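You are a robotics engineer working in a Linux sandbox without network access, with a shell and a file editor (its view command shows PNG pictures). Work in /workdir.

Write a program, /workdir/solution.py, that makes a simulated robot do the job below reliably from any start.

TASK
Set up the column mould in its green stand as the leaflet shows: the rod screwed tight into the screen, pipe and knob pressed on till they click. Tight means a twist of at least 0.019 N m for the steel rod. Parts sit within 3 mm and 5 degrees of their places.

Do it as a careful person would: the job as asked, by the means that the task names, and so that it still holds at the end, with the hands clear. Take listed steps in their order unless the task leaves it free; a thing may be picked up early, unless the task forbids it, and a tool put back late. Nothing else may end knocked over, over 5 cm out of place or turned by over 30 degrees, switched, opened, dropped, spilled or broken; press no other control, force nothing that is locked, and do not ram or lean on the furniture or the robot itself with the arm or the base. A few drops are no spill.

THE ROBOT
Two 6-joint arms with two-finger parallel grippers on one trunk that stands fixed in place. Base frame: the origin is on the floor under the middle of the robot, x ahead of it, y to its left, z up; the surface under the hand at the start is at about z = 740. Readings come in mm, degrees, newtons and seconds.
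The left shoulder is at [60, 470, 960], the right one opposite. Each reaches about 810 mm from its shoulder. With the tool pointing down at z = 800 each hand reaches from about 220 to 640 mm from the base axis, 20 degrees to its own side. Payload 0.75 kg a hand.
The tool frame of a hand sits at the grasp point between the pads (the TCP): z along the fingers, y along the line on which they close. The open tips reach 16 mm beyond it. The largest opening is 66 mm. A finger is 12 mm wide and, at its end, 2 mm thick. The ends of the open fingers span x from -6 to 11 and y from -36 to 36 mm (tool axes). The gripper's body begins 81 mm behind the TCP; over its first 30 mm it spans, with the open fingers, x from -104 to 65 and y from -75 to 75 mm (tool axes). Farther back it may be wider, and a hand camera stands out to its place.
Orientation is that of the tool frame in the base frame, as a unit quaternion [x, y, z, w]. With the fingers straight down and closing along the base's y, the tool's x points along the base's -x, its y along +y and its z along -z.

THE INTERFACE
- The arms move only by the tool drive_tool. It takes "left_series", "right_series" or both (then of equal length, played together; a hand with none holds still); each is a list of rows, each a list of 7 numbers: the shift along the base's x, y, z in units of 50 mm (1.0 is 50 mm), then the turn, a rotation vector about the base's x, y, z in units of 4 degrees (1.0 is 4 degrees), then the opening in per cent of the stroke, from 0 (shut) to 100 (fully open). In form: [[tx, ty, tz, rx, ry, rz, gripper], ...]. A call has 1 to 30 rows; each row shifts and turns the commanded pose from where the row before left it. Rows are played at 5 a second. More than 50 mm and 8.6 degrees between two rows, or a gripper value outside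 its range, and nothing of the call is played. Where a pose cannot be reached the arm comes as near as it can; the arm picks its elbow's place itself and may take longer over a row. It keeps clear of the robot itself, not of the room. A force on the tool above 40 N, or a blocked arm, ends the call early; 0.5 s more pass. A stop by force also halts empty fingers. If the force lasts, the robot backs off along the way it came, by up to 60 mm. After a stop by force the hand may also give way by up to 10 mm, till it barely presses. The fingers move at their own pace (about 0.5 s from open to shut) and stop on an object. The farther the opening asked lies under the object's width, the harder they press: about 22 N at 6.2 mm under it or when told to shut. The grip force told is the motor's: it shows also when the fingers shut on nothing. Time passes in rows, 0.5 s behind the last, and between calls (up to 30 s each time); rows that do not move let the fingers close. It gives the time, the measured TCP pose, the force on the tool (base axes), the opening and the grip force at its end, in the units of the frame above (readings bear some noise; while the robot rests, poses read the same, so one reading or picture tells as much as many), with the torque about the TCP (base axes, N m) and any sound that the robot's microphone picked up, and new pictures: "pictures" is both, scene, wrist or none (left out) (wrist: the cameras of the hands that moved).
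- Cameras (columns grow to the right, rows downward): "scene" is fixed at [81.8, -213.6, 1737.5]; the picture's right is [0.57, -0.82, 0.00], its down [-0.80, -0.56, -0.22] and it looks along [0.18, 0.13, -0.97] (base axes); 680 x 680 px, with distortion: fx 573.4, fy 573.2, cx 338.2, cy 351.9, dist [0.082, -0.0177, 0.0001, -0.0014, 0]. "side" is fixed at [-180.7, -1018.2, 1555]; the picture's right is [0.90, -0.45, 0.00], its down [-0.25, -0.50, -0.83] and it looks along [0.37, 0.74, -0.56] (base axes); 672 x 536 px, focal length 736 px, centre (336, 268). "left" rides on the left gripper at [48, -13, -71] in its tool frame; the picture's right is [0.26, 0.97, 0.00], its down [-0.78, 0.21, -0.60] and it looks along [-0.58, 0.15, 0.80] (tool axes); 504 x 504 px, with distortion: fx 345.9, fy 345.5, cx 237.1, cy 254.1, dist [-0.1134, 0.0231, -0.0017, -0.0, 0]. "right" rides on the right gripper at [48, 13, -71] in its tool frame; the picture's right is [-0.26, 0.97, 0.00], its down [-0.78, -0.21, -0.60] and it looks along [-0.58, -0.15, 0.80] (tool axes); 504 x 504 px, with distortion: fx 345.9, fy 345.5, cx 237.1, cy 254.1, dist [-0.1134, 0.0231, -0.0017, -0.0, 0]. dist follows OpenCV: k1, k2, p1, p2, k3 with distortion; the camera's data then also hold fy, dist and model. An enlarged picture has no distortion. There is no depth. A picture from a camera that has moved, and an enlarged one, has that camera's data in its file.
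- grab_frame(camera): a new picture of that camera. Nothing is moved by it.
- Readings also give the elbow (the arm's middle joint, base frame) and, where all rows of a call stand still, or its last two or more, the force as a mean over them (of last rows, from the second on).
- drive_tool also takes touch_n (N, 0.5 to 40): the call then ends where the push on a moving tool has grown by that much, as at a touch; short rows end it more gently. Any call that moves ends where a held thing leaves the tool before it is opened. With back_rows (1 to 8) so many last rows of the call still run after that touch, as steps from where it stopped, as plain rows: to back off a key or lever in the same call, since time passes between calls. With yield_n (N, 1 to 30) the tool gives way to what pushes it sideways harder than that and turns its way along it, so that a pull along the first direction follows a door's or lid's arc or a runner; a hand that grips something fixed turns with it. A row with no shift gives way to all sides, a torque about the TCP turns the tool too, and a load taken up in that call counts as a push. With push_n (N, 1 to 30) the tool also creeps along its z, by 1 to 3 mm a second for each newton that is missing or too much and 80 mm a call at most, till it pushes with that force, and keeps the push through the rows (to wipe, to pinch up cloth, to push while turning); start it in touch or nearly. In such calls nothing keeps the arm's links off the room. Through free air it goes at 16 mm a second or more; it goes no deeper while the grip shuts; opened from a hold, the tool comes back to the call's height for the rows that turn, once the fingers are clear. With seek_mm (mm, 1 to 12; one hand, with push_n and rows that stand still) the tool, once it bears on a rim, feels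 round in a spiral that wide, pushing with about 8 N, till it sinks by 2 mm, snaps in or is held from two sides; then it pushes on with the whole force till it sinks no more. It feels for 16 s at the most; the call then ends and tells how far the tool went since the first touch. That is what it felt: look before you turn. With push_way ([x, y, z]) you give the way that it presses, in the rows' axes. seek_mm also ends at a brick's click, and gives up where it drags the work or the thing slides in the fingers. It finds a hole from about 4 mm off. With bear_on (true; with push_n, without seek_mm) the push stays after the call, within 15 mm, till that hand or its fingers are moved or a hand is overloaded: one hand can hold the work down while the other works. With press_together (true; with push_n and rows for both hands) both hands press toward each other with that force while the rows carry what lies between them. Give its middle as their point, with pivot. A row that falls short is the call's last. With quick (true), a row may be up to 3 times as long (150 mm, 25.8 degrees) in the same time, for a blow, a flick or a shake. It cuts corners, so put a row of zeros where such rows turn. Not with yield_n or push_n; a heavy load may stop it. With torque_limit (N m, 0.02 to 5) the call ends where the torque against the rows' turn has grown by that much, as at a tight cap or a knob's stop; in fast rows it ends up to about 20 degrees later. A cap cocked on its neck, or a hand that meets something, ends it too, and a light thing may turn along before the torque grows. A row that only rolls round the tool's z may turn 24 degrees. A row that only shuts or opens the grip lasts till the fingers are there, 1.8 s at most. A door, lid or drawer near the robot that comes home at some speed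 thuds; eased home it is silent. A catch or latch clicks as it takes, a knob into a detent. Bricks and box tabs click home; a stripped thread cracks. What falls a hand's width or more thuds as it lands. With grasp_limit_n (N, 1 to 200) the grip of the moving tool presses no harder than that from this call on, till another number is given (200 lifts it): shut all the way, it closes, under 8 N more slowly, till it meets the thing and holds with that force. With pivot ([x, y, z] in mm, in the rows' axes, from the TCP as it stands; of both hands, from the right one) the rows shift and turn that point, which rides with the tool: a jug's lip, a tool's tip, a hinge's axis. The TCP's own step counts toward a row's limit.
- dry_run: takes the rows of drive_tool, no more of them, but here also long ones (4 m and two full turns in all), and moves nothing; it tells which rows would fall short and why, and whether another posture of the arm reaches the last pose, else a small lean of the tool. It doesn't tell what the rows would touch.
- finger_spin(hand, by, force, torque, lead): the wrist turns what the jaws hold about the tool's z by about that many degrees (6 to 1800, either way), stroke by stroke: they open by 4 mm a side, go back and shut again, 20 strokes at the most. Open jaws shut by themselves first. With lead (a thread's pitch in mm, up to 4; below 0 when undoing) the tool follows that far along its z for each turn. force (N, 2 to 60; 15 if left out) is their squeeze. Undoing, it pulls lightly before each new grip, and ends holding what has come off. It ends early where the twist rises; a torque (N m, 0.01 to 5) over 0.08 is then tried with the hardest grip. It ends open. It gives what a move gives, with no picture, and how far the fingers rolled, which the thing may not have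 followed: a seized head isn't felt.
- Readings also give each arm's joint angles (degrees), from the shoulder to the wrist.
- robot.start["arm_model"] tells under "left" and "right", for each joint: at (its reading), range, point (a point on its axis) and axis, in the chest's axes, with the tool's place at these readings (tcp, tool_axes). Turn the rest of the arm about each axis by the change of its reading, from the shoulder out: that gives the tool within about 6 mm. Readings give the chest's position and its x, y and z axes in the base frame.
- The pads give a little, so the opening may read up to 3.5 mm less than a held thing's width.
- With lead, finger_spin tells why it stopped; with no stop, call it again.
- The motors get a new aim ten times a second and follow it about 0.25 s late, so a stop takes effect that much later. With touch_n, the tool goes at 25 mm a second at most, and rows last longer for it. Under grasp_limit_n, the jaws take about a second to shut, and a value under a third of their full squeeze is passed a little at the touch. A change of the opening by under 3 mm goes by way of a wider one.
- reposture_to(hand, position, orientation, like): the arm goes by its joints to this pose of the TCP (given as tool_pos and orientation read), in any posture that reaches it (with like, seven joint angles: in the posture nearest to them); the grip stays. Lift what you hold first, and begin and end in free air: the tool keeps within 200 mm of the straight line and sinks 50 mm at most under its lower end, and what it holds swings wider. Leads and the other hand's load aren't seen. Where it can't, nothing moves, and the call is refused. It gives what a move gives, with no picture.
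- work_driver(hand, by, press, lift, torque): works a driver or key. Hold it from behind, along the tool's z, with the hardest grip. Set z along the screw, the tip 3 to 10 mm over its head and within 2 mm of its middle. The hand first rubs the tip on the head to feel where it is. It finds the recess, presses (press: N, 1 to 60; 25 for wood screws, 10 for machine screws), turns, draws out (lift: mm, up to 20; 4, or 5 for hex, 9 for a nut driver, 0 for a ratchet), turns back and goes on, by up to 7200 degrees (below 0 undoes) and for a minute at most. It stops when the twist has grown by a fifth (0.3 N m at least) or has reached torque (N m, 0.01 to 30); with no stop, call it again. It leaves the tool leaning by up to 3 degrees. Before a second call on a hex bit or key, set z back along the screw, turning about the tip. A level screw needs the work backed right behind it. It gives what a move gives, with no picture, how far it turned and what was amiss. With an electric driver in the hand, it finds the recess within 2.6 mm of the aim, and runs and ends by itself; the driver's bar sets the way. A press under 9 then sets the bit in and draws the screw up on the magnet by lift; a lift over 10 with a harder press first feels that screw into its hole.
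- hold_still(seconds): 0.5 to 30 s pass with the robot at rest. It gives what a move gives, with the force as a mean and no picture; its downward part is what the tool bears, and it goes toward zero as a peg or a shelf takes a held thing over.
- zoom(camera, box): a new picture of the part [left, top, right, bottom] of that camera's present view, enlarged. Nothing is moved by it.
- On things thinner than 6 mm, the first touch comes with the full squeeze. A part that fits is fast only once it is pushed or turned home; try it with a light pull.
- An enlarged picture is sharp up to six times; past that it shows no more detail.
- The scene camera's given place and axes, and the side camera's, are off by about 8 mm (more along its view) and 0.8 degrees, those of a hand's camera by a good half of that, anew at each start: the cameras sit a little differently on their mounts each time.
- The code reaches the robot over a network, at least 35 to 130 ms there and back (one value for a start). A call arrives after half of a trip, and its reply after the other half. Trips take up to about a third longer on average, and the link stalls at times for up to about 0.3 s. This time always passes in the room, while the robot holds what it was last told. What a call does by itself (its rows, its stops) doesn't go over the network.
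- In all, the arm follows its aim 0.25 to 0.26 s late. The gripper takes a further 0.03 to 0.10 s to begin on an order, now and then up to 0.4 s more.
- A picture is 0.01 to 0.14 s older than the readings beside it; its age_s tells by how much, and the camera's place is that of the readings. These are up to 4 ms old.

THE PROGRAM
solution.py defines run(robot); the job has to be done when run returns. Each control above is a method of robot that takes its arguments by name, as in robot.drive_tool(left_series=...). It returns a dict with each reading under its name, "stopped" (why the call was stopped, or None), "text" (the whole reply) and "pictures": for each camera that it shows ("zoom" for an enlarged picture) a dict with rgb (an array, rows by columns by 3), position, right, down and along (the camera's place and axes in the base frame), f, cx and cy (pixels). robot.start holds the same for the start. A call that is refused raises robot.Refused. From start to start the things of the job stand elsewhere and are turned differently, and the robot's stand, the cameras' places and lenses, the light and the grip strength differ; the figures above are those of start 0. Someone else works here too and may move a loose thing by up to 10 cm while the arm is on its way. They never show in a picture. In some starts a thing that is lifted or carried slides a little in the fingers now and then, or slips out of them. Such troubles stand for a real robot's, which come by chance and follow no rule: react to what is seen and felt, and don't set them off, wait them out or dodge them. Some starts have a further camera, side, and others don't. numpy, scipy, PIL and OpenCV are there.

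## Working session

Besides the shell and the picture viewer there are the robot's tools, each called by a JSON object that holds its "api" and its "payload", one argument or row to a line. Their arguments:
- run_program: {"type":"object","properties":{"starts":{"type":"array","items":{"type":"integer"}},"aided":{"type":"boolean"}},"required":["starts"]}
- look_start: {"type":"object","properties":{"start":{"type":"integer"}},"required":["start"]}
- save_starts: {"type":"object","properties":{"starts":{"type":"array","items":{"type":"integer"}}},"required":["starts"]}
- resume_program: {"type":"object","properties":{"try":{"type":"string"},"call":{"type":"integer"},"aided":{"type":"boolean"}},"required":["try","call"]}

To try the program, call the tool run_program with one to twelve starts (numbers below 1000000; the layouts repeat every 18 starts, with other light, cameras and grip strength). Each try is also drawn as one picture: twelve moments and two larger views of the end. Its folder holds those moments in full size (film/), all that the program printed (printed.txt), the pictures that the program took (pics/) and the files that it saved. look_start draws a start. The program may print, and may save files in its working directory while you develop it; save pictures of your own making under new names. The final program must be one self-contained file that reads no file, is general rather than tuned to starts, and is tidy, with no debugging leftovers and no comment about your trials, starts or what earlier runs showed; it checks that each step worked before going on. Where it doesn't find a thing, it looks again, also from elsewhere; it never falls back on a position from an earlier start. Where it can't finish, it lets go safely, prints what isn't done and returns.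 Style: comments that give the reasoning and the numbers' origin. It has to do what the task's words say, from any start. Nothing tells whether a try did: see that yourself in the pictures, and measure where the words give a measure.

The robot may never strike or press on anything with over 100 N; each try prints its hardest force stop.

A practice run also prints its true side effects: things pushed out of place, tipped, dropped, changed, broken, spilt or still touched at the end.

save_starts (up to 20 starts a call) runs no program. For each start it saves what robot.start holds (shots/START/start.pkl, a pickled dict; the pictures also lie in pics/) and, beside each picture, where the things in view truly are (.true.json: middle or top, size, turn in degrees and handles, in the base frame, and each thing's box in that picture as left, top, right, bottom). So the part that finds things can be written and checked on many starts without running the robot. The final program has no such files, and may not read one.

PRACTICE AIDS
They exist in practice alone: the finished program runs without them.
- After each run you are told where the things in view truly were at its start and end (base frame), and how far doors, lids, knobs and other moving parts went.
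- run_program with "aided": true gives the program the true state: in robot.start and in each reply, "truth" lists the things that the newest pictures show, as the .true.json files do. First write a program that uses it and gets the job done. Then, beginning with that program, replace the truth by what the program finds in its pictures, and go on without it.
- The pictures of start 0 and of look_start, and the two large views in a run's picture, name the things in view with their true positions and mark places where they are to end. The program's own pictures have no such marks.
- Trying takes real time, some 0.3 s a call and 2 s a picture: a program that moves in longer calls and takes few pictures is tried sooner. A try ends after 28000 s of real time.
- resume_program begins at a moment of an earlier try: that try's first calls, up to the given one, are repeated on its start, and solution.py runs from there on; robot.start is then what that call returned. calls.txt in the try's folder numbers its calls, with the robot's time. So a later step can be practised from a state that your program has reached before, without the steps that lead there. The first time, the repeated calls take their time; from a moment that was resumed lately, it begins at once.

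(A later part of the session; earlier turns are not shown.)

```bash
cd /workdir && cat src/e_work.py
```

```text
# ---------------------------------------------------------------- handling

PINCH = np.array([3.0, 0.0, 11.0])        # where the pads bear, in the tool frame
OVERVIEW = np.array([-22.0, 0.0, 90.0])   # likewise a point that the camera sees with room all round
FAR_VIEW = np.array([-87.0, 0.0, 240.0])  # and one that is far enough to leave the other hand room
# For each part: the height over its foot at which it is pinched, and its width there.
GRIPS = {"stand": (22.5, 8), "cup": (18, 58.6), "screen": (15, 14), "rod": (120, 8), "pipe": (95, 52),
         "guide": (11, 58.6), "collar": (32, 59), "knob": (14, 28)}
# How far the hand may lean: beyond 50 degrees its camera meets the table. At the mould the camera
# must also see where the part goes, and with the pipe the palm must pass by the rod.
ANY_LEAN = (0, 50)
LEANS = {"stand": ANY_LEAN, "cup": ANY_LEAN, "screen": (0, 30), "rod": (0, 15), "pipe": (30, 45),
         "guide": (0, 25), "collar": (0, 45), "knob": (0, 45)}
# The robot's own deck as a huge cylinder (x, y, radius, top): its front edge is at x = 175.
DECK = (175 - 1e5, 0, 1e5, 835)
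LEAST_DEPTH = 6    # of a grip (mm) that is fit for carrying
DETOUR = 12        # the cost, like those of strain and crowding, of first standing a part elsewhere
GOOD_MATCH = 0.62  # least share of a fitted outline that must lie on edges


def opening(name):
    """The opening that leaves 8 mm on each side of a part, as far as the stroke allows."""
    return min(STROKE, GRIPS[name][1] + 16)


def measure(view, guess, others=(), **freedom):
    """A part as a picture shows it; it has to show."""
    body, share = fit(view, guess, others, **freedom)
    if share < GOOD_MATCH:
        raise Trouble(f"the {guess.name} is not seen where it should be")
    return body


def refine(view, guess, others=(), **freedom):
    """A part as a picture shows it, or as it was known if too little of it shows."""
    body, share = fit(view, guess, others, **freedom)
    return guess if share < GOOD_MATCH else body


class Bench:
    """Both arms, and a rough map of what stands on the table.

    Ways, grips and places are chosen by costs. Each term is scaled to be 1 where a thing begins to
    be awkward, and its power tells how soon that turns into a limit.
    """

    def __init__(self, robot):
        self.sounds = []         # each snap of a fit that takes, and each pop of one that lets go
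        self.arms = Arm(robot, "left", self.sounds), Arm(robot, "right", self.sounds)
        self.things = {}         # the map: what stands loose on the table, by name
        self.built = ["stand"]   # the mould so far
        self.bias = np.zeros(3)  # what the scene camera's places are off by
        self.room = None         # how far each point of the area is from the table's edge or a strange thing
        self.failures = 0        # of the present step
        self.shunned = []        # the hands' axes at those failures

    # ---- the map

    def park(self, bearing=0):
        """Takes both hands to the sides, from where they hide nothing from the scene camera."""
        for arm in self.arms:
            pos = arm.shoulder + 260 * level(arm.sign * bearing) + 80 * UP
            if norm(arm.pos - pos) > 30:
                self.travel(arm, pos, downward(arm.sign * bearing))
                arm.unwind()

    def survey(self, wanted):
        """Renews the map. If the wanted thing does not show, the hands move and look too."""
        wanted = "holder" if wanted == "rod" else wanted
        taken = self.built[1:] + [arm.load.name for arm in self.arms if arm.load]
        names = [name for name in ["holder", *ORDER] if name not in ["rod", *taken]]
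        for bearing in (0, 45, -30):
            self.park(bearing)
            scene = Colours(View(self.arms[0].call("grab_frame", camera="scene")["pictures"]["scene"]), MIDDLE)
            seen = {name: body for name in names if (body := scene.find(name, AREA))}
            self.things |= {name: body.moved(self.bias) for name, body in seen.items()}
            self.room = scene.room(seen.values())
            for arm in self.arms:
                vacant = AREA[self.gaps(AREA, but=wanted) > 0]
                if wanted not in seen and (body := Colours(arm.look(), MIDDLE).find(wanted, vacant)):
                    self.things[wanted] = seen[wanted] = body
            if "holder" in seen and "rod" not in taken:
                self.things["rod"] = Body("rod", self.things["holder"].at(16), UP)
            if wanted in seen:
                return
        raise Trouble(f"the {wanted} is not to be found")

    def gaps(self, places, but=None):
        """How far (mm) it is from places on the table to the nearest thing."""
        gaps = [norm(places - body.foot) - FOOTPRINT[name][1] for name, body in self.things.items() if name != but]
        return np.min([np.full(places.shape[:-1], np.inf), *gaps], 0)

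    def mould(self):
        """The mould so far, where the map has it."""
        return Body("mould to " + self.built[-1], self.things["stand"].foot, UP)

    def obstacles(self, place=None, name=None):
        """Upright cylinders (x, y, radius, top), but for those at a place or of a name."""
        bodies = [*self.things.values(), *(self.mould().seat(part) for part in self.built[1:])]
        steps = {"stand": [(70, 12), (40, 24)], "holder": [(64, 16), (18, 48)]}
        return np.array([DECK] + [
            (*body.foot[:2], radius, body.foot[2] + height)
            for body in bodies if body.name != name and (place is None or norm((body.foot - place)[:2]) > 25)
            for radius, height in steps.get(body.name, [(RADIUS[body.name], HEIGHT[body.name])])])

    # ---- moving about

    def crowding(self, arm, pos, rot, width, obstacles):
        """0 where a pose leaves 35 mm of room, 1 at about 20 mm (the map's error), then soaring."""
        balls = arm.balls(pos, rot, width)[:, None]
        aside = norm(balls[..., :2] - obstacles[:, :2]) - obstacles[:, 2]
        gap = np.hypot(np.maximum(aside, 0), np.maximum(balls[..., 2] - obstacles[:, 3], 0)) - balls[..., 3]
        return (max(35 - gap.min(), 0) / 15) ** 4

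    def rise(self, body):
        """How far a part must be lifted to be well clear of what it stands in or on."""
        tops = [top for x, y, _, top in self.obstacles(name=body.name) if norm(body.foot[:2] - (x, y)) <= 25]
        return max([TABLE, *tops]) + 28 - body.foot[2]

    def stance(self, arm, body, lean):
        """The cost and tool axes of the best yaw for pinching a part and rising with it."""
        radial, rise, options = heading(body.foot - arm.shoulder), self.rise(body), []
        obstacles = self.obstacles(body.foot, body.name)
        liked = 45 * (body.name == "rod")  # with the rod the hand must have room to turn
        for yaw in range(-105, 106, 15):
            rot = downward(radial + yaw, lean)
            pos = body.at(GRIPS[body.name][0]) - rot @ PINCH
            cost = arm.strain(pos, rot) + 0.5 * arm.strain(pos + UP * rise, rot)
            cost += ((yaw - liked) / (50 if liked else 120)) ** 2 + (lean / 40) ** 2
            cost += sum(1.5 * np.exp(-(norm(turn_of(rot @ bad.T)) / 25) ** 2) for bad in self.shunned)
            cost += self.crowding(arm, pos, rot, opening(body.name), obstacles)
            cost += self.crowding(arm, body.at(HEIGHT[body.name]) - rot @ OVERVIEW, rot, STROKE, obstacles)
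            options.append((cost, rot))
        return min(options, key=lambda option: option[0])

    def plan(self, start, goal=None):
        """The cost, arm and first tool axes of the best way to carry a part to a goal, or just to take it."""
        options, (least, most) = [], LEANS[start.name] if goal else ANY_LEAN
        for arm in self.arms:
            for lean in range(least, most + 1, 5):
                cost, rot = self.stance(arm, start, lean)
                options.append((cost + (self.stance(arm, goal, lean)[0] if goal else cost), arm, rot))
        return min(options, key=lambda option: option[0])

    def travel(self, arm, pos, rot):
        """Goes to a pose in free air by the lowest and shortest way that is clear."""
        def yaw(p, r):
            radial = heading(p - arm.shoulder)
            return radial + (heading(r[:, 1]) - 90 - radial + 180) % 360 - 180

        spin = UP * (yaw(pos, rot) - yaw(arm.pos, arm.rot))
        rest = turn_of(turn(-spin) @ rot @ arm.rot.T)
        shares = np.linspace(0, 1, 3 + int(max(norm(pos - arm.pos) / 30, norm(spin) / 20)))
        rots = [turn(s * spin) @ turn(s * rest) @ arm.rot for s in shares]
        side, obstacles, options = unit(np.cross(UP, pos - arm.pos)), self.obstacles(), []
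        for top in min(pos[2], arm.pos[2]) + np.arange(0, 330, 40):
            for bulge in (0, 70, -70, 140, -140):
                path = []
                for s, r in zip(shares, rots):
                    p = arm.pos + s * (pos - arm.pos) + side * bulge * np.sin(np.pi * s)
                    p[2] = max(p[2], top)
                    wrist = p - HAND * r[:, 2] - arm.shoulder  # it is kept short of the stretched arm's 606 mm
                    p[:2] -= unit(wrist[:2]) * max(norm(wrist[:2]) - np.sqrt(max(590 ** 2 - wrist[2] ** 2, 0)), 0)
                    path.append((p, r))
                points = np.array([arm.pos, *(p for p, _ in path), pos])
                cost = norm(np.diff(points, axis=0)).sum() / 300
                cost += sum(self.crowding(arm, p, r, arm.width, obstacles) + 0.1 * arm.strain(p, r) for p, r in path)
                options.append((cost, path))
        path = min(options, key=lambda option: option[0])[1]
        # The arm's sag changes with its reach, and is read anew after each leg.
        for end in range((len(path) - 1) % 6 + 1, len(path) + 1, 6):
            arm.follow(path[max(end - 6, 0):end], pace=32)
        arm.move(pos, rot)

    def viewpoint(self, arm, pos, rot, body):
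        """The place near pos from which the camera best sees a body, 20 mm off or not, past fingers and load."""
        best, least, obstacles = pos, np.inf, self.obstacles(body.foot)
        for aside in (0, 50, -50, 100, -100):
            for back in (0, 25, -25, 50, -50, 85, 120, 160):
                p = pos + back * unit(np.cross(UP, rot[:, 1])) + aside * rot[:, 1]
                cost = norm(p - pos) / 30 / (1 + self.failures) ** 2
                cost += self.crowding(arm, p, rot, arm.width, obstacles) + 0.3 * arm.strain(p, rot)
                if cost < least:
                    view, load = arm.view(arm.picture, (p, rot)), arm.load.moved(p, rot)
                    cost += np.mean([doubt(view, body.moved(20 * level(a)), [load]) for a in (0, 90, 180, 270)])
                if cost < least:
                    best, least = p, cost
        return best

    # ---- looking with a hand

    def sight(self, arm, view, name, others=()):
        """Finds a thing anew round its place on the map, as someone may have moved it by 10 cm."""
        place = self.things[name].foot
        near = grid(place - 130, place + 130, 4)
        known = self.mould() if name == "stand" else self.things[name]
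        best, least = None, GOOD_MATCH
        for guess in [known, *(known.moved(body.foot - place) for body, _ in Colours(view, near).spot(name, near))]:
            body, share = fit(view, guess, others, slack=20, height=15)
            if share > least:
                best, least = body, share
            if share > 0.9:
                break
        if not best:
            raise Trouble(f"the {name} is not seen near its place")
        best = arm.level_by(refine(arm.look_closely(best), best, others, slack=3, tilt=2))
        self.things[name] = Body(name, np.r_[best.foot[:2], TABLE], UP)
        return best

    def overlook(self, arm, body, rot):
        """Takes the open hand to where it has a part in full view."""
        arm.grip = STROKE
        self.travel(arm, body.at(HEIGHT[body.name]) - rot @ OVERVIEW, rot)

    def check_load(self, arm, view=None, others=()):
        """Measures how the load lies in the fingers: it may have slid, or swung about the pinch. Gives it."""
        held, best, least = arm.from_tool(arm.load), None, GOOD_MATCH
        if arm.width < GRIPS[held.name][1] - 6:
            raise Trouble(f"the {held.name} slipped out of the fingers")
        view = view or arm.look_closely(held)
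        for degrees, slide in product((0, 12, -12), np.arange(0, np.clip(arm.depth() + 2, 1, 35), 10)):
            guess = held.moved(-slide * held.axis).turned(degrees * arm.rot[:, 1], arm.pos + arm.rot @ PINCH)
            body, share = fit(view, guess, others, slack=6)
            if share > least:
                best, least = body, share + 0.1  # a less likely guess must match clearly better
            if least > 0.97:
                break
        if not best:
            raise Trouble(f"the {held.name} is not seen in the fingers")
        arm.load = arm.to_tool(best)
        return best

    # ---- taking and leaving

    def pinch(self, arm, body, jaws=PINCH):
        """Feeds the open fingers down round a part, and shuts them."""
        height, width = GRIPS[body.name]
        if arm.feed(jaws, body, height, step=5) > height + 4:
            raise Trouble(f"the fingers met something above the {body.name}")
        for _ in range(3):
            miss = body.offset(arm.pos + arm.rot @ jaws)[0]
            if norm(miss) > 1.3:
                arm.nudge(jaws, -0.8 * miss)
        arm.set_grip(0)
        if abs(arm.width + 1.5 - width) > 4.5:  # the pads give by up to 3.5 mm
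            raise Trouble(f"the fingers missed the {body.name}")

    def grasp(self, arm, body, rot, others=(), jaws=PINCH):
        """Comes down on a part that has been sighted, looks again and pinches it. Gives it as last seen."""
        arm.grip = opening(body.name)
        arm.move(body.at(HEIGHT[body.name] + 30) - rot @ jaws, rot, pace=15)
        body = measure(arm.look_closely(body), body, others, slack=8)
        rot = swing(UP, body.axis) @ rot
        arm.move(body.at(HEIGHT[body.name] + 15) - rot @ jaws, rot, pace=8)
        self.pinch(arm, body, jaws)
        return body

    def regrip(self, arm, body, others):
        """Pinches a part that stands between the open fingers or just under them. Gives it as seen."""
        body = measure(arm.look_closely(body), body, others, slack=6, height=3, tilt=1.5)
        arm.move(body.at(GRIPS[body.name][0] + 1) - arm.rot @ PINCH, pace=8)
        self.pinch(arm, body)
        return body

    def pick(self, arm, name, rot):
        """Takes a loose part and lifts it clear of the table, or the rod of its 32 mm deep hole."""
        self.overlook(arm, self.things[name], rot)
        if name == "rod":
            others = [self.sight(arm, arm.look(), "holder")]
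            body = measure(arm.view(arm.picture), Body(name, others[0].at(16), UP), others, slack=8, height=5)
        else:
            others, body = [], self.sight(arm, arm.look(), name)
        body = self.grasp(arm, body, rot, others)
        arm.load = arm.to_tool(body)
        del self.things[name]
        arm.move(arm.pos + UP * (50 if name == "rod" else 25), pace=8)
        self.check_load(arm)
        if arm.depth() < LEAST_DEPTH:
            self.set_down(arm, body)
            raise Trouble(f"the {name} slid down to the fingertips")

    def release(self, arm, gap=18):
        """Opens the fingers by that much."""
        arm.load = None
        arm.set_grip(min(STROKE, arm.width + gap))

    def above(self, arm, base):
        """The pose at which the load hangs well clear over the mould or the holder."""
        seat = base.seat(arm.load.name)
        return arm.holding(seat, self.rise(seat), self.stance(arm, seat, arm.lean())[1])

    def carry_over(self, arm, name):
        """Brings the load over the stand or the holder, and gives that as the hand sees it."""
        base = self.mould() if name == "stand" else self.things[name]
        pos, rot = self.above(arm, base)
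        self.travel(arm, self.viewpoint(arm, pos, rot, base), rot)
        view = arm.look()
        return self.sight(arm, view, name, [self.check_load(arm, view)])

    def free_place(self, arm, name, dislike):
        """Where a hand can best stand a part, so that it can be brought to the mould from there."""
        places, room = (AREA + self.bias)[::6, ::6].reshape(-1, 3), self.room[::6, ::6].ravel()
        # Wanted: room for the fingers, room for the hand between it and other things, and an easy reach.
        costs = (np.maximum(RADIUS[name] + 45 - room, 0) / 10) ** 2 + norm(places - arm.pos) / 200
        costs += (np.maximum(RADIUS[name] + 120 - self.gaps(places), 0) / 55) ** 4 + dislike(places)
        costs += (np.maximum(norm((places - arm.shoulder)[:, :2]) - 450 - 3 * arm.lean(), 0) / 60) ** 2
        seat = self.mould().seat(name)
        best, least, ideal = None, np.inf, self.plan(seat, seat)[0] / 2
        for cost, place in sorted(zip(costs, places), key=lambda option: option[0]):
            spot = Body(name, place, UP)
            if cost < least:
                cost += self.stance(arm, spot, arm.lean())[0]
            if cost < least:
                cost += min(self.plan(spot, seat)[0] - ideal, DETOUR)
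            if cost < least:
                best, least = spot, cost
        return best

    def put_down(self, arm, dislike=lambda places: 0):
        """Stands the load on a free place, or the rod in its holder."""
        name = arm.load.name
        if name == "rod":
            spot = Body(name, self.carry_over(arm, "holder").at(16), UP)
            arm.poise(spot, 45)
            arm.feed(arm.load.foot, spot, 20)
            arm.stir(UP * -10, 2.5)  # the shoulder above the thread catches on the hole's edge
        else:
            spot = self.free_place(arm, name, dislike)
            self.travel(arm, *arm.holding(spot, 30, self.stance(arm, spot, arm.lean())[1]))
            self.check_load(arm)
            arm.poise(spot, 18)
        self.set_down(arm, spot)

    def set_down(self, arm, spot):
        """Lowers the load on to a spot right under it, and lets go."""
        if arm.feed(arm.load.foot, spot, -30, force=1, step=6) > 20:
            raise Trouble(f"the {spot.name} could not be put down")
        self.release(arm)
        self.things[spot.name] = spot
        arm.move(arm.pos + UP * (HEIGHT[spot.name] - GRIPS[spot.name][0] + 35), pace=10)
```

```bash
cd /workdir && cat src/f_job.py
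```

```text
# ---------------------------------------------------------------- the job

# For each part: the rims that it must get past, as the part that takes it and the height of its
# foot in the mould when the two meet.
ENTRIES = {"cup": [("stand", 24)], "screen": [("cup", 40)], "rod": [("screen", 40)], "pipe": [("cup", 40)],
           "guide": [("rod", 200), ("pipe", 128)], "collar": [("guide", 139)], "knob": [("rod", 210)]}
# Where a part is tried in turn, from the axis as measured; the chamfers catch about 1.5 mm.
SEARCH = [np.zeros(3)] * 3 + [1.7 * level(a) for a in (0, 180, 90, 270)]
CLICKING = ("pipe", "knob")
SNAP_FORCE = 8      # the most (N) that these are pressed with at first; they click at 2 to 5 N
SCREW_FORCE = 4     # on the rod (N): the cup then holds the screen to 0.04 N m, and the fingers slip no sooner
TIGHT = 0.019       # N m, from the task
ROLL = (-155, 160)  # the last joint's angles at the two ends of a stroke, just within its range
TRIES = 6           # for each step


class Job(Bench):

    def __init__(self, robot):
        super().__init__(robot)
        self.twists = []  # of each stroke on the rod

    def driver(self):
        """The arm that fetches and turns the rod."""
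        return min(self.arms, key=lambda arm: norm(arm.shoulder - self.things["holder"].foot))

    def prepare(self):
        """Calibrates the hand cameras on the fingers, and the scene camera on a hand's view of the stand."""
        self.survey("holder")
        for arm in self.arms:
            for bearing in (0, 45, -30):
                self.park(bearing)
                if arm.calibrate():
                    break
            else:
                raise Trouble(f"the {arm.side} camera does not make out the fingers")
        if "stand" not in self.things:
            self.survey("stand")
        _, arm, rot = self.plan(self.things["stand"])
        self.overlook(arm, self.things["stand"], rot)
        sighted = self.sight(arm, arm.look(), "stand")
        self.survey("stand")
        self.bias = self.bias + (sighted.foot - self.things["stand"].foot) * [1, 1, 0]

    def shift(self, name, *dislike):
        """Stands a loose part elsewhere."""
        _, arm, rot = self.plan(self.things[name])
        self.pick(arm, name, rot)
        self.put_down(arm, *dislike)
        self.park()

    def site(self):
        """The best place for the stand, or None if it stands well; loose parts are cleared off its way there."""
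        start, places = self.things["stand"].foot, (AREA + self.bias).reshape(-1, 3)

        def off_track(points, ends):
            """How far points are from what the stand sweeps on its way to these ends."""
            way = ends - start
            share = np.clip(((points - start) * way).sum(-1) / np.maximum(norm(way) ** 2, 1), 0, 1)
            return norm(points - start - share[..., None] * way) - RADIUS["stand"]

        length = norm(places - start)
        cost = length / 200 + (length > 25) + (np.maximum(85 - self.room.ravel(), 0) / 5) ** 2
        for arm in self.arms:  # pointing down a hand is at ease up to 460 mm, leaning up to 560 mm
            far = np.maximum(norm((places - arm.shoulder)[:, :2]) - (460 if arm is self.driver() else 560), 0) / 60
            cost += far ** 2 + (arm is self.driver()) * far ** 6
        in_way = {name: off_track(body.foot, places) - FOOTPRINT[name][1] < min(20, norm(body.foot - start) - 135)
                  if name == "holder" else off_track(body.foot, places) - RADIUS[name] < 20
                  for name, body in self.things.items() if name not in ("stand", "rod")}
        best = np.argmin(cost + sum(blocks * (100 if name == "holder" else 0.7) for name, blocks in in_way.items()))
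        if length[best] <= 25:
            return None
        for name in [name for name, blocks in in_way.items() if blocks[best]]:
            self.shift(name, lambda spots: (np.maximum(160 - off_track(spots, places[best]), 0) / 50) ** 4)
        return Body("stand", places[best], UP)

    def draw_stand(self, goal):
        """Slides the stand, which is too heavy to lift."""
        start = self.things["stand"]
        _, arm, rot = self.plan(start, goal)
        self.overlook(arm, start, rot)
        stand = self.sight(arm, arm.look(), "stand").seat("stand")
        if norm((stand.foot - start.foot)[:2]) > 30:
            raise Trouble("the stand has been moved")
        # Pinching the socket's wall (radius 33.5) on the leading side lets the stand trail, not swing round.
        behind = np.copysign(33.5, (start.foot - goal.foot) @ rot[:, 1])
        stand = self.grasp(arm, stand, rot, jaws=PINCH + [0, behind, 0])
        way = (goal.foot - stand.foot) * [1, 1, 0]
        arm.move(arm.pos + way + 12 * unit(way), pace=5)  # under that pull the soft joints trail by 12 mm
        self.things["stand"] = goal
        arm.relax()
        self.release(arm)
        arm.move(arm.pos + UP * 35, pace=10)
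        self.survey("stand")
        if norm(self.things["stand"].foot - goal.foot) > 35:
            raise Trouble("the stand did not come all the way")

    def make_site(self):
        """Brings the stand to where a hand can turn the rod from above, and makes room for the mould."""
        self.empty_hands()
        self.survey("stand")
        for _ in range(3):  # the holder may bar the straight way
            if goal := self.site():
                self.draw_stand(goal)
        for i, name in enumerate(ORDER):  # a part may get out of the hands' reach once the mould is tall
            if i > ORDER.index("rod") and name in self.things:
                now, self.built = self.plan(self.things[name])[0], ORDER[:i]
                then, self.built = self.plan(self.things[name])[0], ORDER[:1]
                if then > now + 4:
                    self.shift(name)

    # ---- putting a part in

    def make_way(self, part):
        """Moves loose parts that keep the hands from this one."""
        cost = self.plan(part)[0]
        for name, body in list(self.things.items()):
            loose = name not in (part.name, "stand", "holder", "rod")
            if cost > DETOUR and loose and norm(body.foot - part.foot) < 200:
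                del self.things[name]
                without, self.things[name] = self.plan(part)[0], body
                if without + self.plan(body)[0] + DETOUR < cost:
                    self.shift(name, lambda spots: (np.maximum(260 - norm(spots - part.foot), 0) / 50) ** 2)
                    cost = without

    def fetch(self, name):
        """Picks a part up, unless it is in a hand already. Gives that arm."""
        for arm in self.arms:
            if arm.load:
                if self.failures > 1:
                    self.survey("stand")
                return arm
        self.survey(name)
        self.make_way(self.things[name])
        cost, arm, rot = self.plan(self.things[name], self.mould().seat(name))
        if name != "rod" and cost > self.plan(self.things[name])[0] + DETOUR:  # no one grip suits both ends
            self.shift(name)
            _, arm, rot = self.plan(self.things[name], self.mould().seat(name))
        self.pick(arm, name, rot)
        return arm

    def parts(self, mould, but=None):
        """The parts that are built, each in its seat."""
        return [mould.seat(name) for name in self.built if name != but]

    def side_view(self, arm, others=()):
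        """The mould as a hand sees it from the side."""
        mould = self.mould()
        rot = downward(heading(mould.foot - arm.shoulder) + (0, 20, -20)[self.failures % 3], 30)
        pos = mould.at(75) - rot @ FAR_VIEW
        if norm(arm.pos - pos) > 40 or arm.grip < STROKE:
            arm.grip = STROKE
            self.travel(arm, pos, rot)
        return self.sight(arm, arm.look(), "stand", others)

    def watch(self, arm, mould):
        """Where the mould is for a hand whose load hides it, as the other hand sees them both."""
        other, held = self.arms[arm is self.arms[0]], self.check_load(arm)
        seen = self.side_view(other, [held])
        load = held.moved(seen.foot - mould.foot)
        view = other.look_closely(seen.seat("stand"), load)
        load = measure(view, load, [seen], slack=28)
        seen = measure(view, seen, [load], slack=2, tilt=1)
        return seen.turned(turn_of(swing(load.axis, held.axis)), load.foot).moved(held.foot - load.foot)

    def aim(self, arm, mould, taker):
        """Measures load and mould closely. Gives the mould, and the axis of the part that takes the load."""
        if arm.load.name == "pipe":
            return (self.watch(arm, mould),) * 2
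        view = arm.look_closely(mould, arm.from_tool(arm.load))
        held = self.check_load(arm, view, [mould])
        mould = refine(view, mould, [held], slack=7, tilt=1)
        part = mould.seat(taker)
        part = refine(arm.look_closely(part), part, [held, *self.parts(mould, but=taker)],
                      slack=5 if taker == "screen" else 1.5, height=0.5, tilt=0.2)
        return mould, mould.moved(mould.offset(part.at(HEIGHT[taker]))[0])

    def tries(self, arm, mould, taker, entry, depth=6):
        """Feeds the load that far past a rim, anew each time. Yields the axis, and the load where it got to."""
        line = mould
        for aside in SEARCH:
            arm.feed(arm.load.foot, line, entry + 20, step=9 if arm.load.name == "guide" else 18)
            arm.feed(arm.load.foot, line.moved(aside), entry + 8, step=5)
            mould, line = self.aim(arm, mould, taker)
            if line.moved(aside).takes(arm.from_tool(arm.load), np.inf, aside=4, tilt=2.5):
                arm.feed(arm.load.foot, line.moved(aside), entry - depth)
                yield line, self.check_load(arm, others=[mould])
            arm.poise(line, entry + 11)
        raise Trouble(f"the {arm.load.name} does not go in")

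    def bring(self, name):
        """Brings a part just over the mould. Gives the arm, and the mould as it sees it."""
        arm = self.fetch(name)
        if name == "pipe":
            self.travel(arm, *self.above(arm, self.mould()))
            mould = self.watch(arm, self.mould())
        else:
            mould = self.carry_over(arm, "stand")
        arm.poise(mould, HEIGHT[mould.name] + 16)
        return arm, mould

    def lay_in(self, name):
        """Feeds a part in till it is past the rims that it could catch on. Gives the arm and the axis."""
        arm, line = self.bring(name)
        for taker, entry in ENTRIES[name]:
            # A hand that stalls on a rim is read up to 3 mm too low, so the test goes as deep as the part allows.
            depth = np.clip(0.6 * (entry - SEATS[name]), 6, 13)
            for line, held in self.tries(arm, line, taker, entry, depth):
                if line.takes(held, entry - 0.58 * depth, aside=6, tilt=5):
                    break
        return arm, line

    def let_down(self, arm, force):
        """Feeds the load straight on till it bears with that force (N) or clicks, and lets go."""
        heard = len(self.sounds)
        arm.feed(arm.load.foot, arm.from_tool(arm.load), -20, force, step=2)
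        if "snap" not in self.sounds[heard:]:
            arm.relax()
        self.release(arm)

    def sits(self, part, line):
        """Whether a part is in its place; the screen has 4 mm of play till the pipe is in."""
        return line.takes(part, SEATS[part.name] + 2.5, aside=6.5 if part.name == "screen" else 4, tilt=5)

    def inspect(self, name):
        """Looks for a part in the mould. Gives the arm and axes to pinch it, the mould, and the part or None."""
        seat = self.mould().seat(name)
        _, arm, rot = self.plan(seat, seat)
        mould = self.side_view(arm, [] if name in self.built else [seat])
        seat = mould.seat(name)
        part, share = fit(arm.look_closely(seat), seat, self.parts(mould, but=name), slack=10, tilt=5)
        # A better match than usual is asked, as the mould has other rims of the same size.
        return arm, rot, mould, part if share > 0.72 else None

    def take_hold(self, arm, rot, mould, part):
        """Pinches a part that is in the mould."""
        self.overlook(arm, Body("mould to " + max(part.name, self.built[-1], key=ORDER.index), mould.foot, UP), rot)
        arm.load = arm.to_tool(self.grasp(arm, part, rot, self.parts(mould, but=part.name)))

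    def retake(self, name):
        """Looks in the mould for a part that is missing. True if it sits; else it is taken out."""
        if name in self.things or not self.failures or any(arm.load for arm in self.arms):
            return False
        self.survey("stand")
        if name != "rod" and name in self.things and norm(self.things[name].foot - self.mould().foot) > 100:
            return False
        self.things.pop(name, None)
        arm, rot, mould, part = self.inspect(name)
        if part and name != "rod" and self.sits(part, mould):
            return True
        if part:
            self.take_hold(arm, rot, mould, part)
            line = Body(name, arm.from_tool(arm.load).foot, UP)
            for rise in (1, 20):  # a cocked part is wedged till it is set straight
                arm.move(*arm.holding(line, rise, arm.rot), pace=5)
            self.check_load(arm)
            self.get_clear(arm)
        return False

    def ease_screen(self, arm, line):
        """Lifts the screen by its rod and stirs it, till the pipe drops off its rim; then holds the pipe again."""
        arm.move(line.seat("rod").at(GRIPS["rod"][0] + 15) - arm.rot @ PINCH, pace=8)
        rod = self.regrip(arm, line.seat("rod"), [line.seat("pipe")])
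        foot = arm.to_tool(rod).foot
        arm.stir(UP * 9 - line.offset(rod.foot)[0], 4)
        arm.feed(foot, line, SEATS["rod"] - 8, force=1, step=5)
        self.release(arm, gap=STROKE)
        arm.load = arm.to_tool(self.regrip(arm, line.seat("pipe"), self.parts(line)))

    def put_in(self, name):
        """Puts a part in its place. One that does not click falls its last 2 mm, so as not to jolt the rest."""
        if not self.retake(name):
            heard = len(self.sounds)
            arm, line = self.lay_in(name)
            arm.feed(arm.load.foot, line, SEATS[name] + 2, force=0)
            for count in range({"pipe": 4, "knob": 1}.get(name, 0)):
                if count and "snap" not in self.sounds[heard:]:
                    self.ease_screen(arm, line)
                if "snap" not in self.sounds[heard:]:
                    self.let_down(arm, SNAP_FORCE + 2 * count)
            if arm.load:
                self.release(arm, gap=9 if name == "screen" else 18)  # the cup leaves the fingers little room
            arm.move(arm.pos + UP * 40, pace=8)
            part = line.seat(name)
            if not self.sits(measure(arm.look_closely(part), part, self.parts(line), slack=6), line):
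                raise Trouble(f"the {name} does not sit in its place")
            self.get_clear(arm)
        self.built.append(name)

    def fast(self):
        """How many parts are clicked home, by what has been heard."""
        return self.sounds.count("snap") - self.sounds.count("pop")

    def secure(self):
        """Sees to it that pipe and knob are clicked home: a slight push from the side pops the pipe again."""
        due = sum(name in self.built for name in CLICKING)
        for name in ["knob", "collar"] if "knob" in self.built else self.built[-1:]:
            if self.fast() < due:
                self.survey("stand")
                arm, rot, mould, _ = self.inspect(name)
                self.take_hold(arm, rot, mould, mould.seat(name))
                if self.fast() < due:
                    self.let_down(arm, SNAP_FORCE + 3 * self.failures)
                self.get_clear(arm)
        if self.fast() < due:
            raise Trouble("a click is missing")

    # ---- the rod

    def start_rod(self):
        """Starts the rod's thread. It is not let go till the screen hangs on it, or it might topple."""
        self.retake("rod")
        arm, mould = self.bring("rod")
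        for line, _ in self.tries(arm, mould, *ENTRIES["rod"][0]):
            # A third of a turn catches the thread. If it has, the screen rises out of the cup with the rod.
            rot = arm.rot
            arm.screw(arm.load, line, 120, SCREW_FORCE)
            arm.move(arm.pos + UP * 16, pace=3)
            rod = self.check_load(arm)
            view = arm.look_closely(line.seat("cup"))
            cup = refine(view, line.seat("cup"), [rod, *self.parts(line, but="cup")], slack=6)
            hanging = Body("screen", rod.at(-21), rod.axis)
            screen, share = fit(view, hanging.moved(UP * -5), [cup, rod], slack=6, height=10)
            if share > GOOD_MATCH and norm(screen.foot - hanging.foot) < cup.offset(screen.foot)[1] - 4:
                break
            arm.move(*arm.holding(rod, 0, rot), pace=5)
        arm.move(*arm.holding(cup, 29, arm.rot), pace=3)
        self.let_down(arm, 2)
        self.built.append("rod")
        arm.move(arm.pos + UP * 80, pace=8)

    def tighten_rod(self):
        """Turns the rod, stroke by stroke, till the screen turns along against the cup's friction."""
        self.survey("stand")
        arm = self.driver()
        rot = downward(heading(self.things["stand"].foot - arm.shoulder))
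        arm.grip = STROKE
        self.travel(arm, self.mould().at(HEIGHT["mould to rod"] + 45) - rot @ (PINCH - [60, 0, 0]), rot)
        mould = self.sight(arm, arm.look(), "stand")
        arm.true_roll()
        arm.roll_to(ROLL[0])
        others, jaws = self.parts(mould, but="rod"), Body("rod", PINCH, -UP)
        rod = self.grasp(arm, mould.seat("rod"), arm.rot, others)
        for _ in range(10):
            line = Body("rod", arm.from_tool(jaws).foot, UP)
            arm.bear(PINCH, SCREW_FORCE - arm.push())
            self.twists.append(arm.screw(jaws, line, ROLL[1] - arm.q[5], SCREW_FORCE))
            arm.relax()
            self.release(arm, gap=20)
            # The thread runs freely for five strokes; those tell the wrist's own friction.
            if len(self.twists) >= 7 and np.mean(self.twists[-2:]) > np.median(self.twists[:5]) + TIGHT:
                arm.roll_to(0)
                arm.move(arm.pos + UP * 80, pace=8)
                return
            arm.roll_to(ROLL[0])
            rod = self.regrip(arm, rod, others)
        raise Trouble("the rod's twist does not rise")

    # ---- getting clear

    def seated(self, arm):
        """Whether a hand holds a part that is fast in the mould, or counts as built."""
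        name = arm.load.name
        return name in self.built or name in CLICKING and self.fast() > CLICKING.index(name)

    def get_clear(self, arm):
        """Lifts a hand out of whatever it was working on. It keeps a load that is not yet in the mould."""
        if arm.grip == 0 and (not arm.load or arm.width < GRIPS[arm.load.name][1] - 6 or self.seated(arm)):
            arm.relax()
            self.release(arm, gap=9)
        rise = min(45, 900 - arm.pos[2])
        if "stand" in self.things and norm(self.mould().offset(arm.pos)[0]) < 50:
            lowest = min(arm.pos[2] - 17, arm.from_tool(arm.load).foot[2] if arm.load else np.inf)
            rise = TABLE + HEIGHT[self.mould().name] + 40 - lowest
        if rise > 0:
            arm.move(arm.pos + UP * rise, pace=10)

    def empty_hands(self):
        for arm in self.arms:
            if arm.load:
                self.put_down(arm)

    def recover(self):
        """Makes ready for another try. A part that is barely held, or has failed thrice, is gripped afresh."""
        for arm in self.arms:
            self.get_clear(arm)
            if arm.load and arm.load.name != "rod" and (self.failures == 3 or arm.depth() < LEAST_DEPTH):
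                self.put_down(arm)


def run(robot):
    """Does the steps in the leaflet's order. Each checks its own work, and is tried again if that fails."""
    job = Job(robot)
    steps = [("finding the stand", job.prepare),
             ("bringing the stand within reach", job.make_site),
             ("the cup in the stand", lambda: job.put_in("cup")),
             ("the screen in the cup", lambda: job.put_in("screen")),
             ("the rod in the screen", job.start_rod),
             ("the rod screwed tight", job.tighten_rod),
             ("the pipe in the cup", lambda: job.put_in("pipe")),
             ("the pipe clicked home", job.secure),
             ("the guide on the pipe", lambda: job.put_in("guide")),
             ("the pipe still fast under the guide", job.secure),
             ("the collar in the guide", lambda: job.put_in("collar")),
             ("the pipe still fast under the collar", job.secure),
             ("the knob on the rod", lambda: job.put_in("knob")),
             ("pipe and knob clicked home", job.secure)]
    while steps and job.failures < TRIES:
        try:
            if job.failures:
                job.recover()
            steps[0][1]()
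            job.failures, job.shunned = 0, []
            print("Done:", steps.pop(0)[0])
        except Exception as trouble:  # also a refused call or a degenerate fit: the hands must still get clear
            job.failures += 1
            job.shunned += [arm.rot for arm in job.arms]
            print(f"Trouble with {steps[0][0]}: {trouble}")
    try:
        if steps:
            job.recover()
            job.empty_hands()
        job.park()
    except Exception as trouble:
        print("Trouble getting clear:", trouble)
    if steps:
        print("Not done:", "; ".join(name for name, _ in steps))
```

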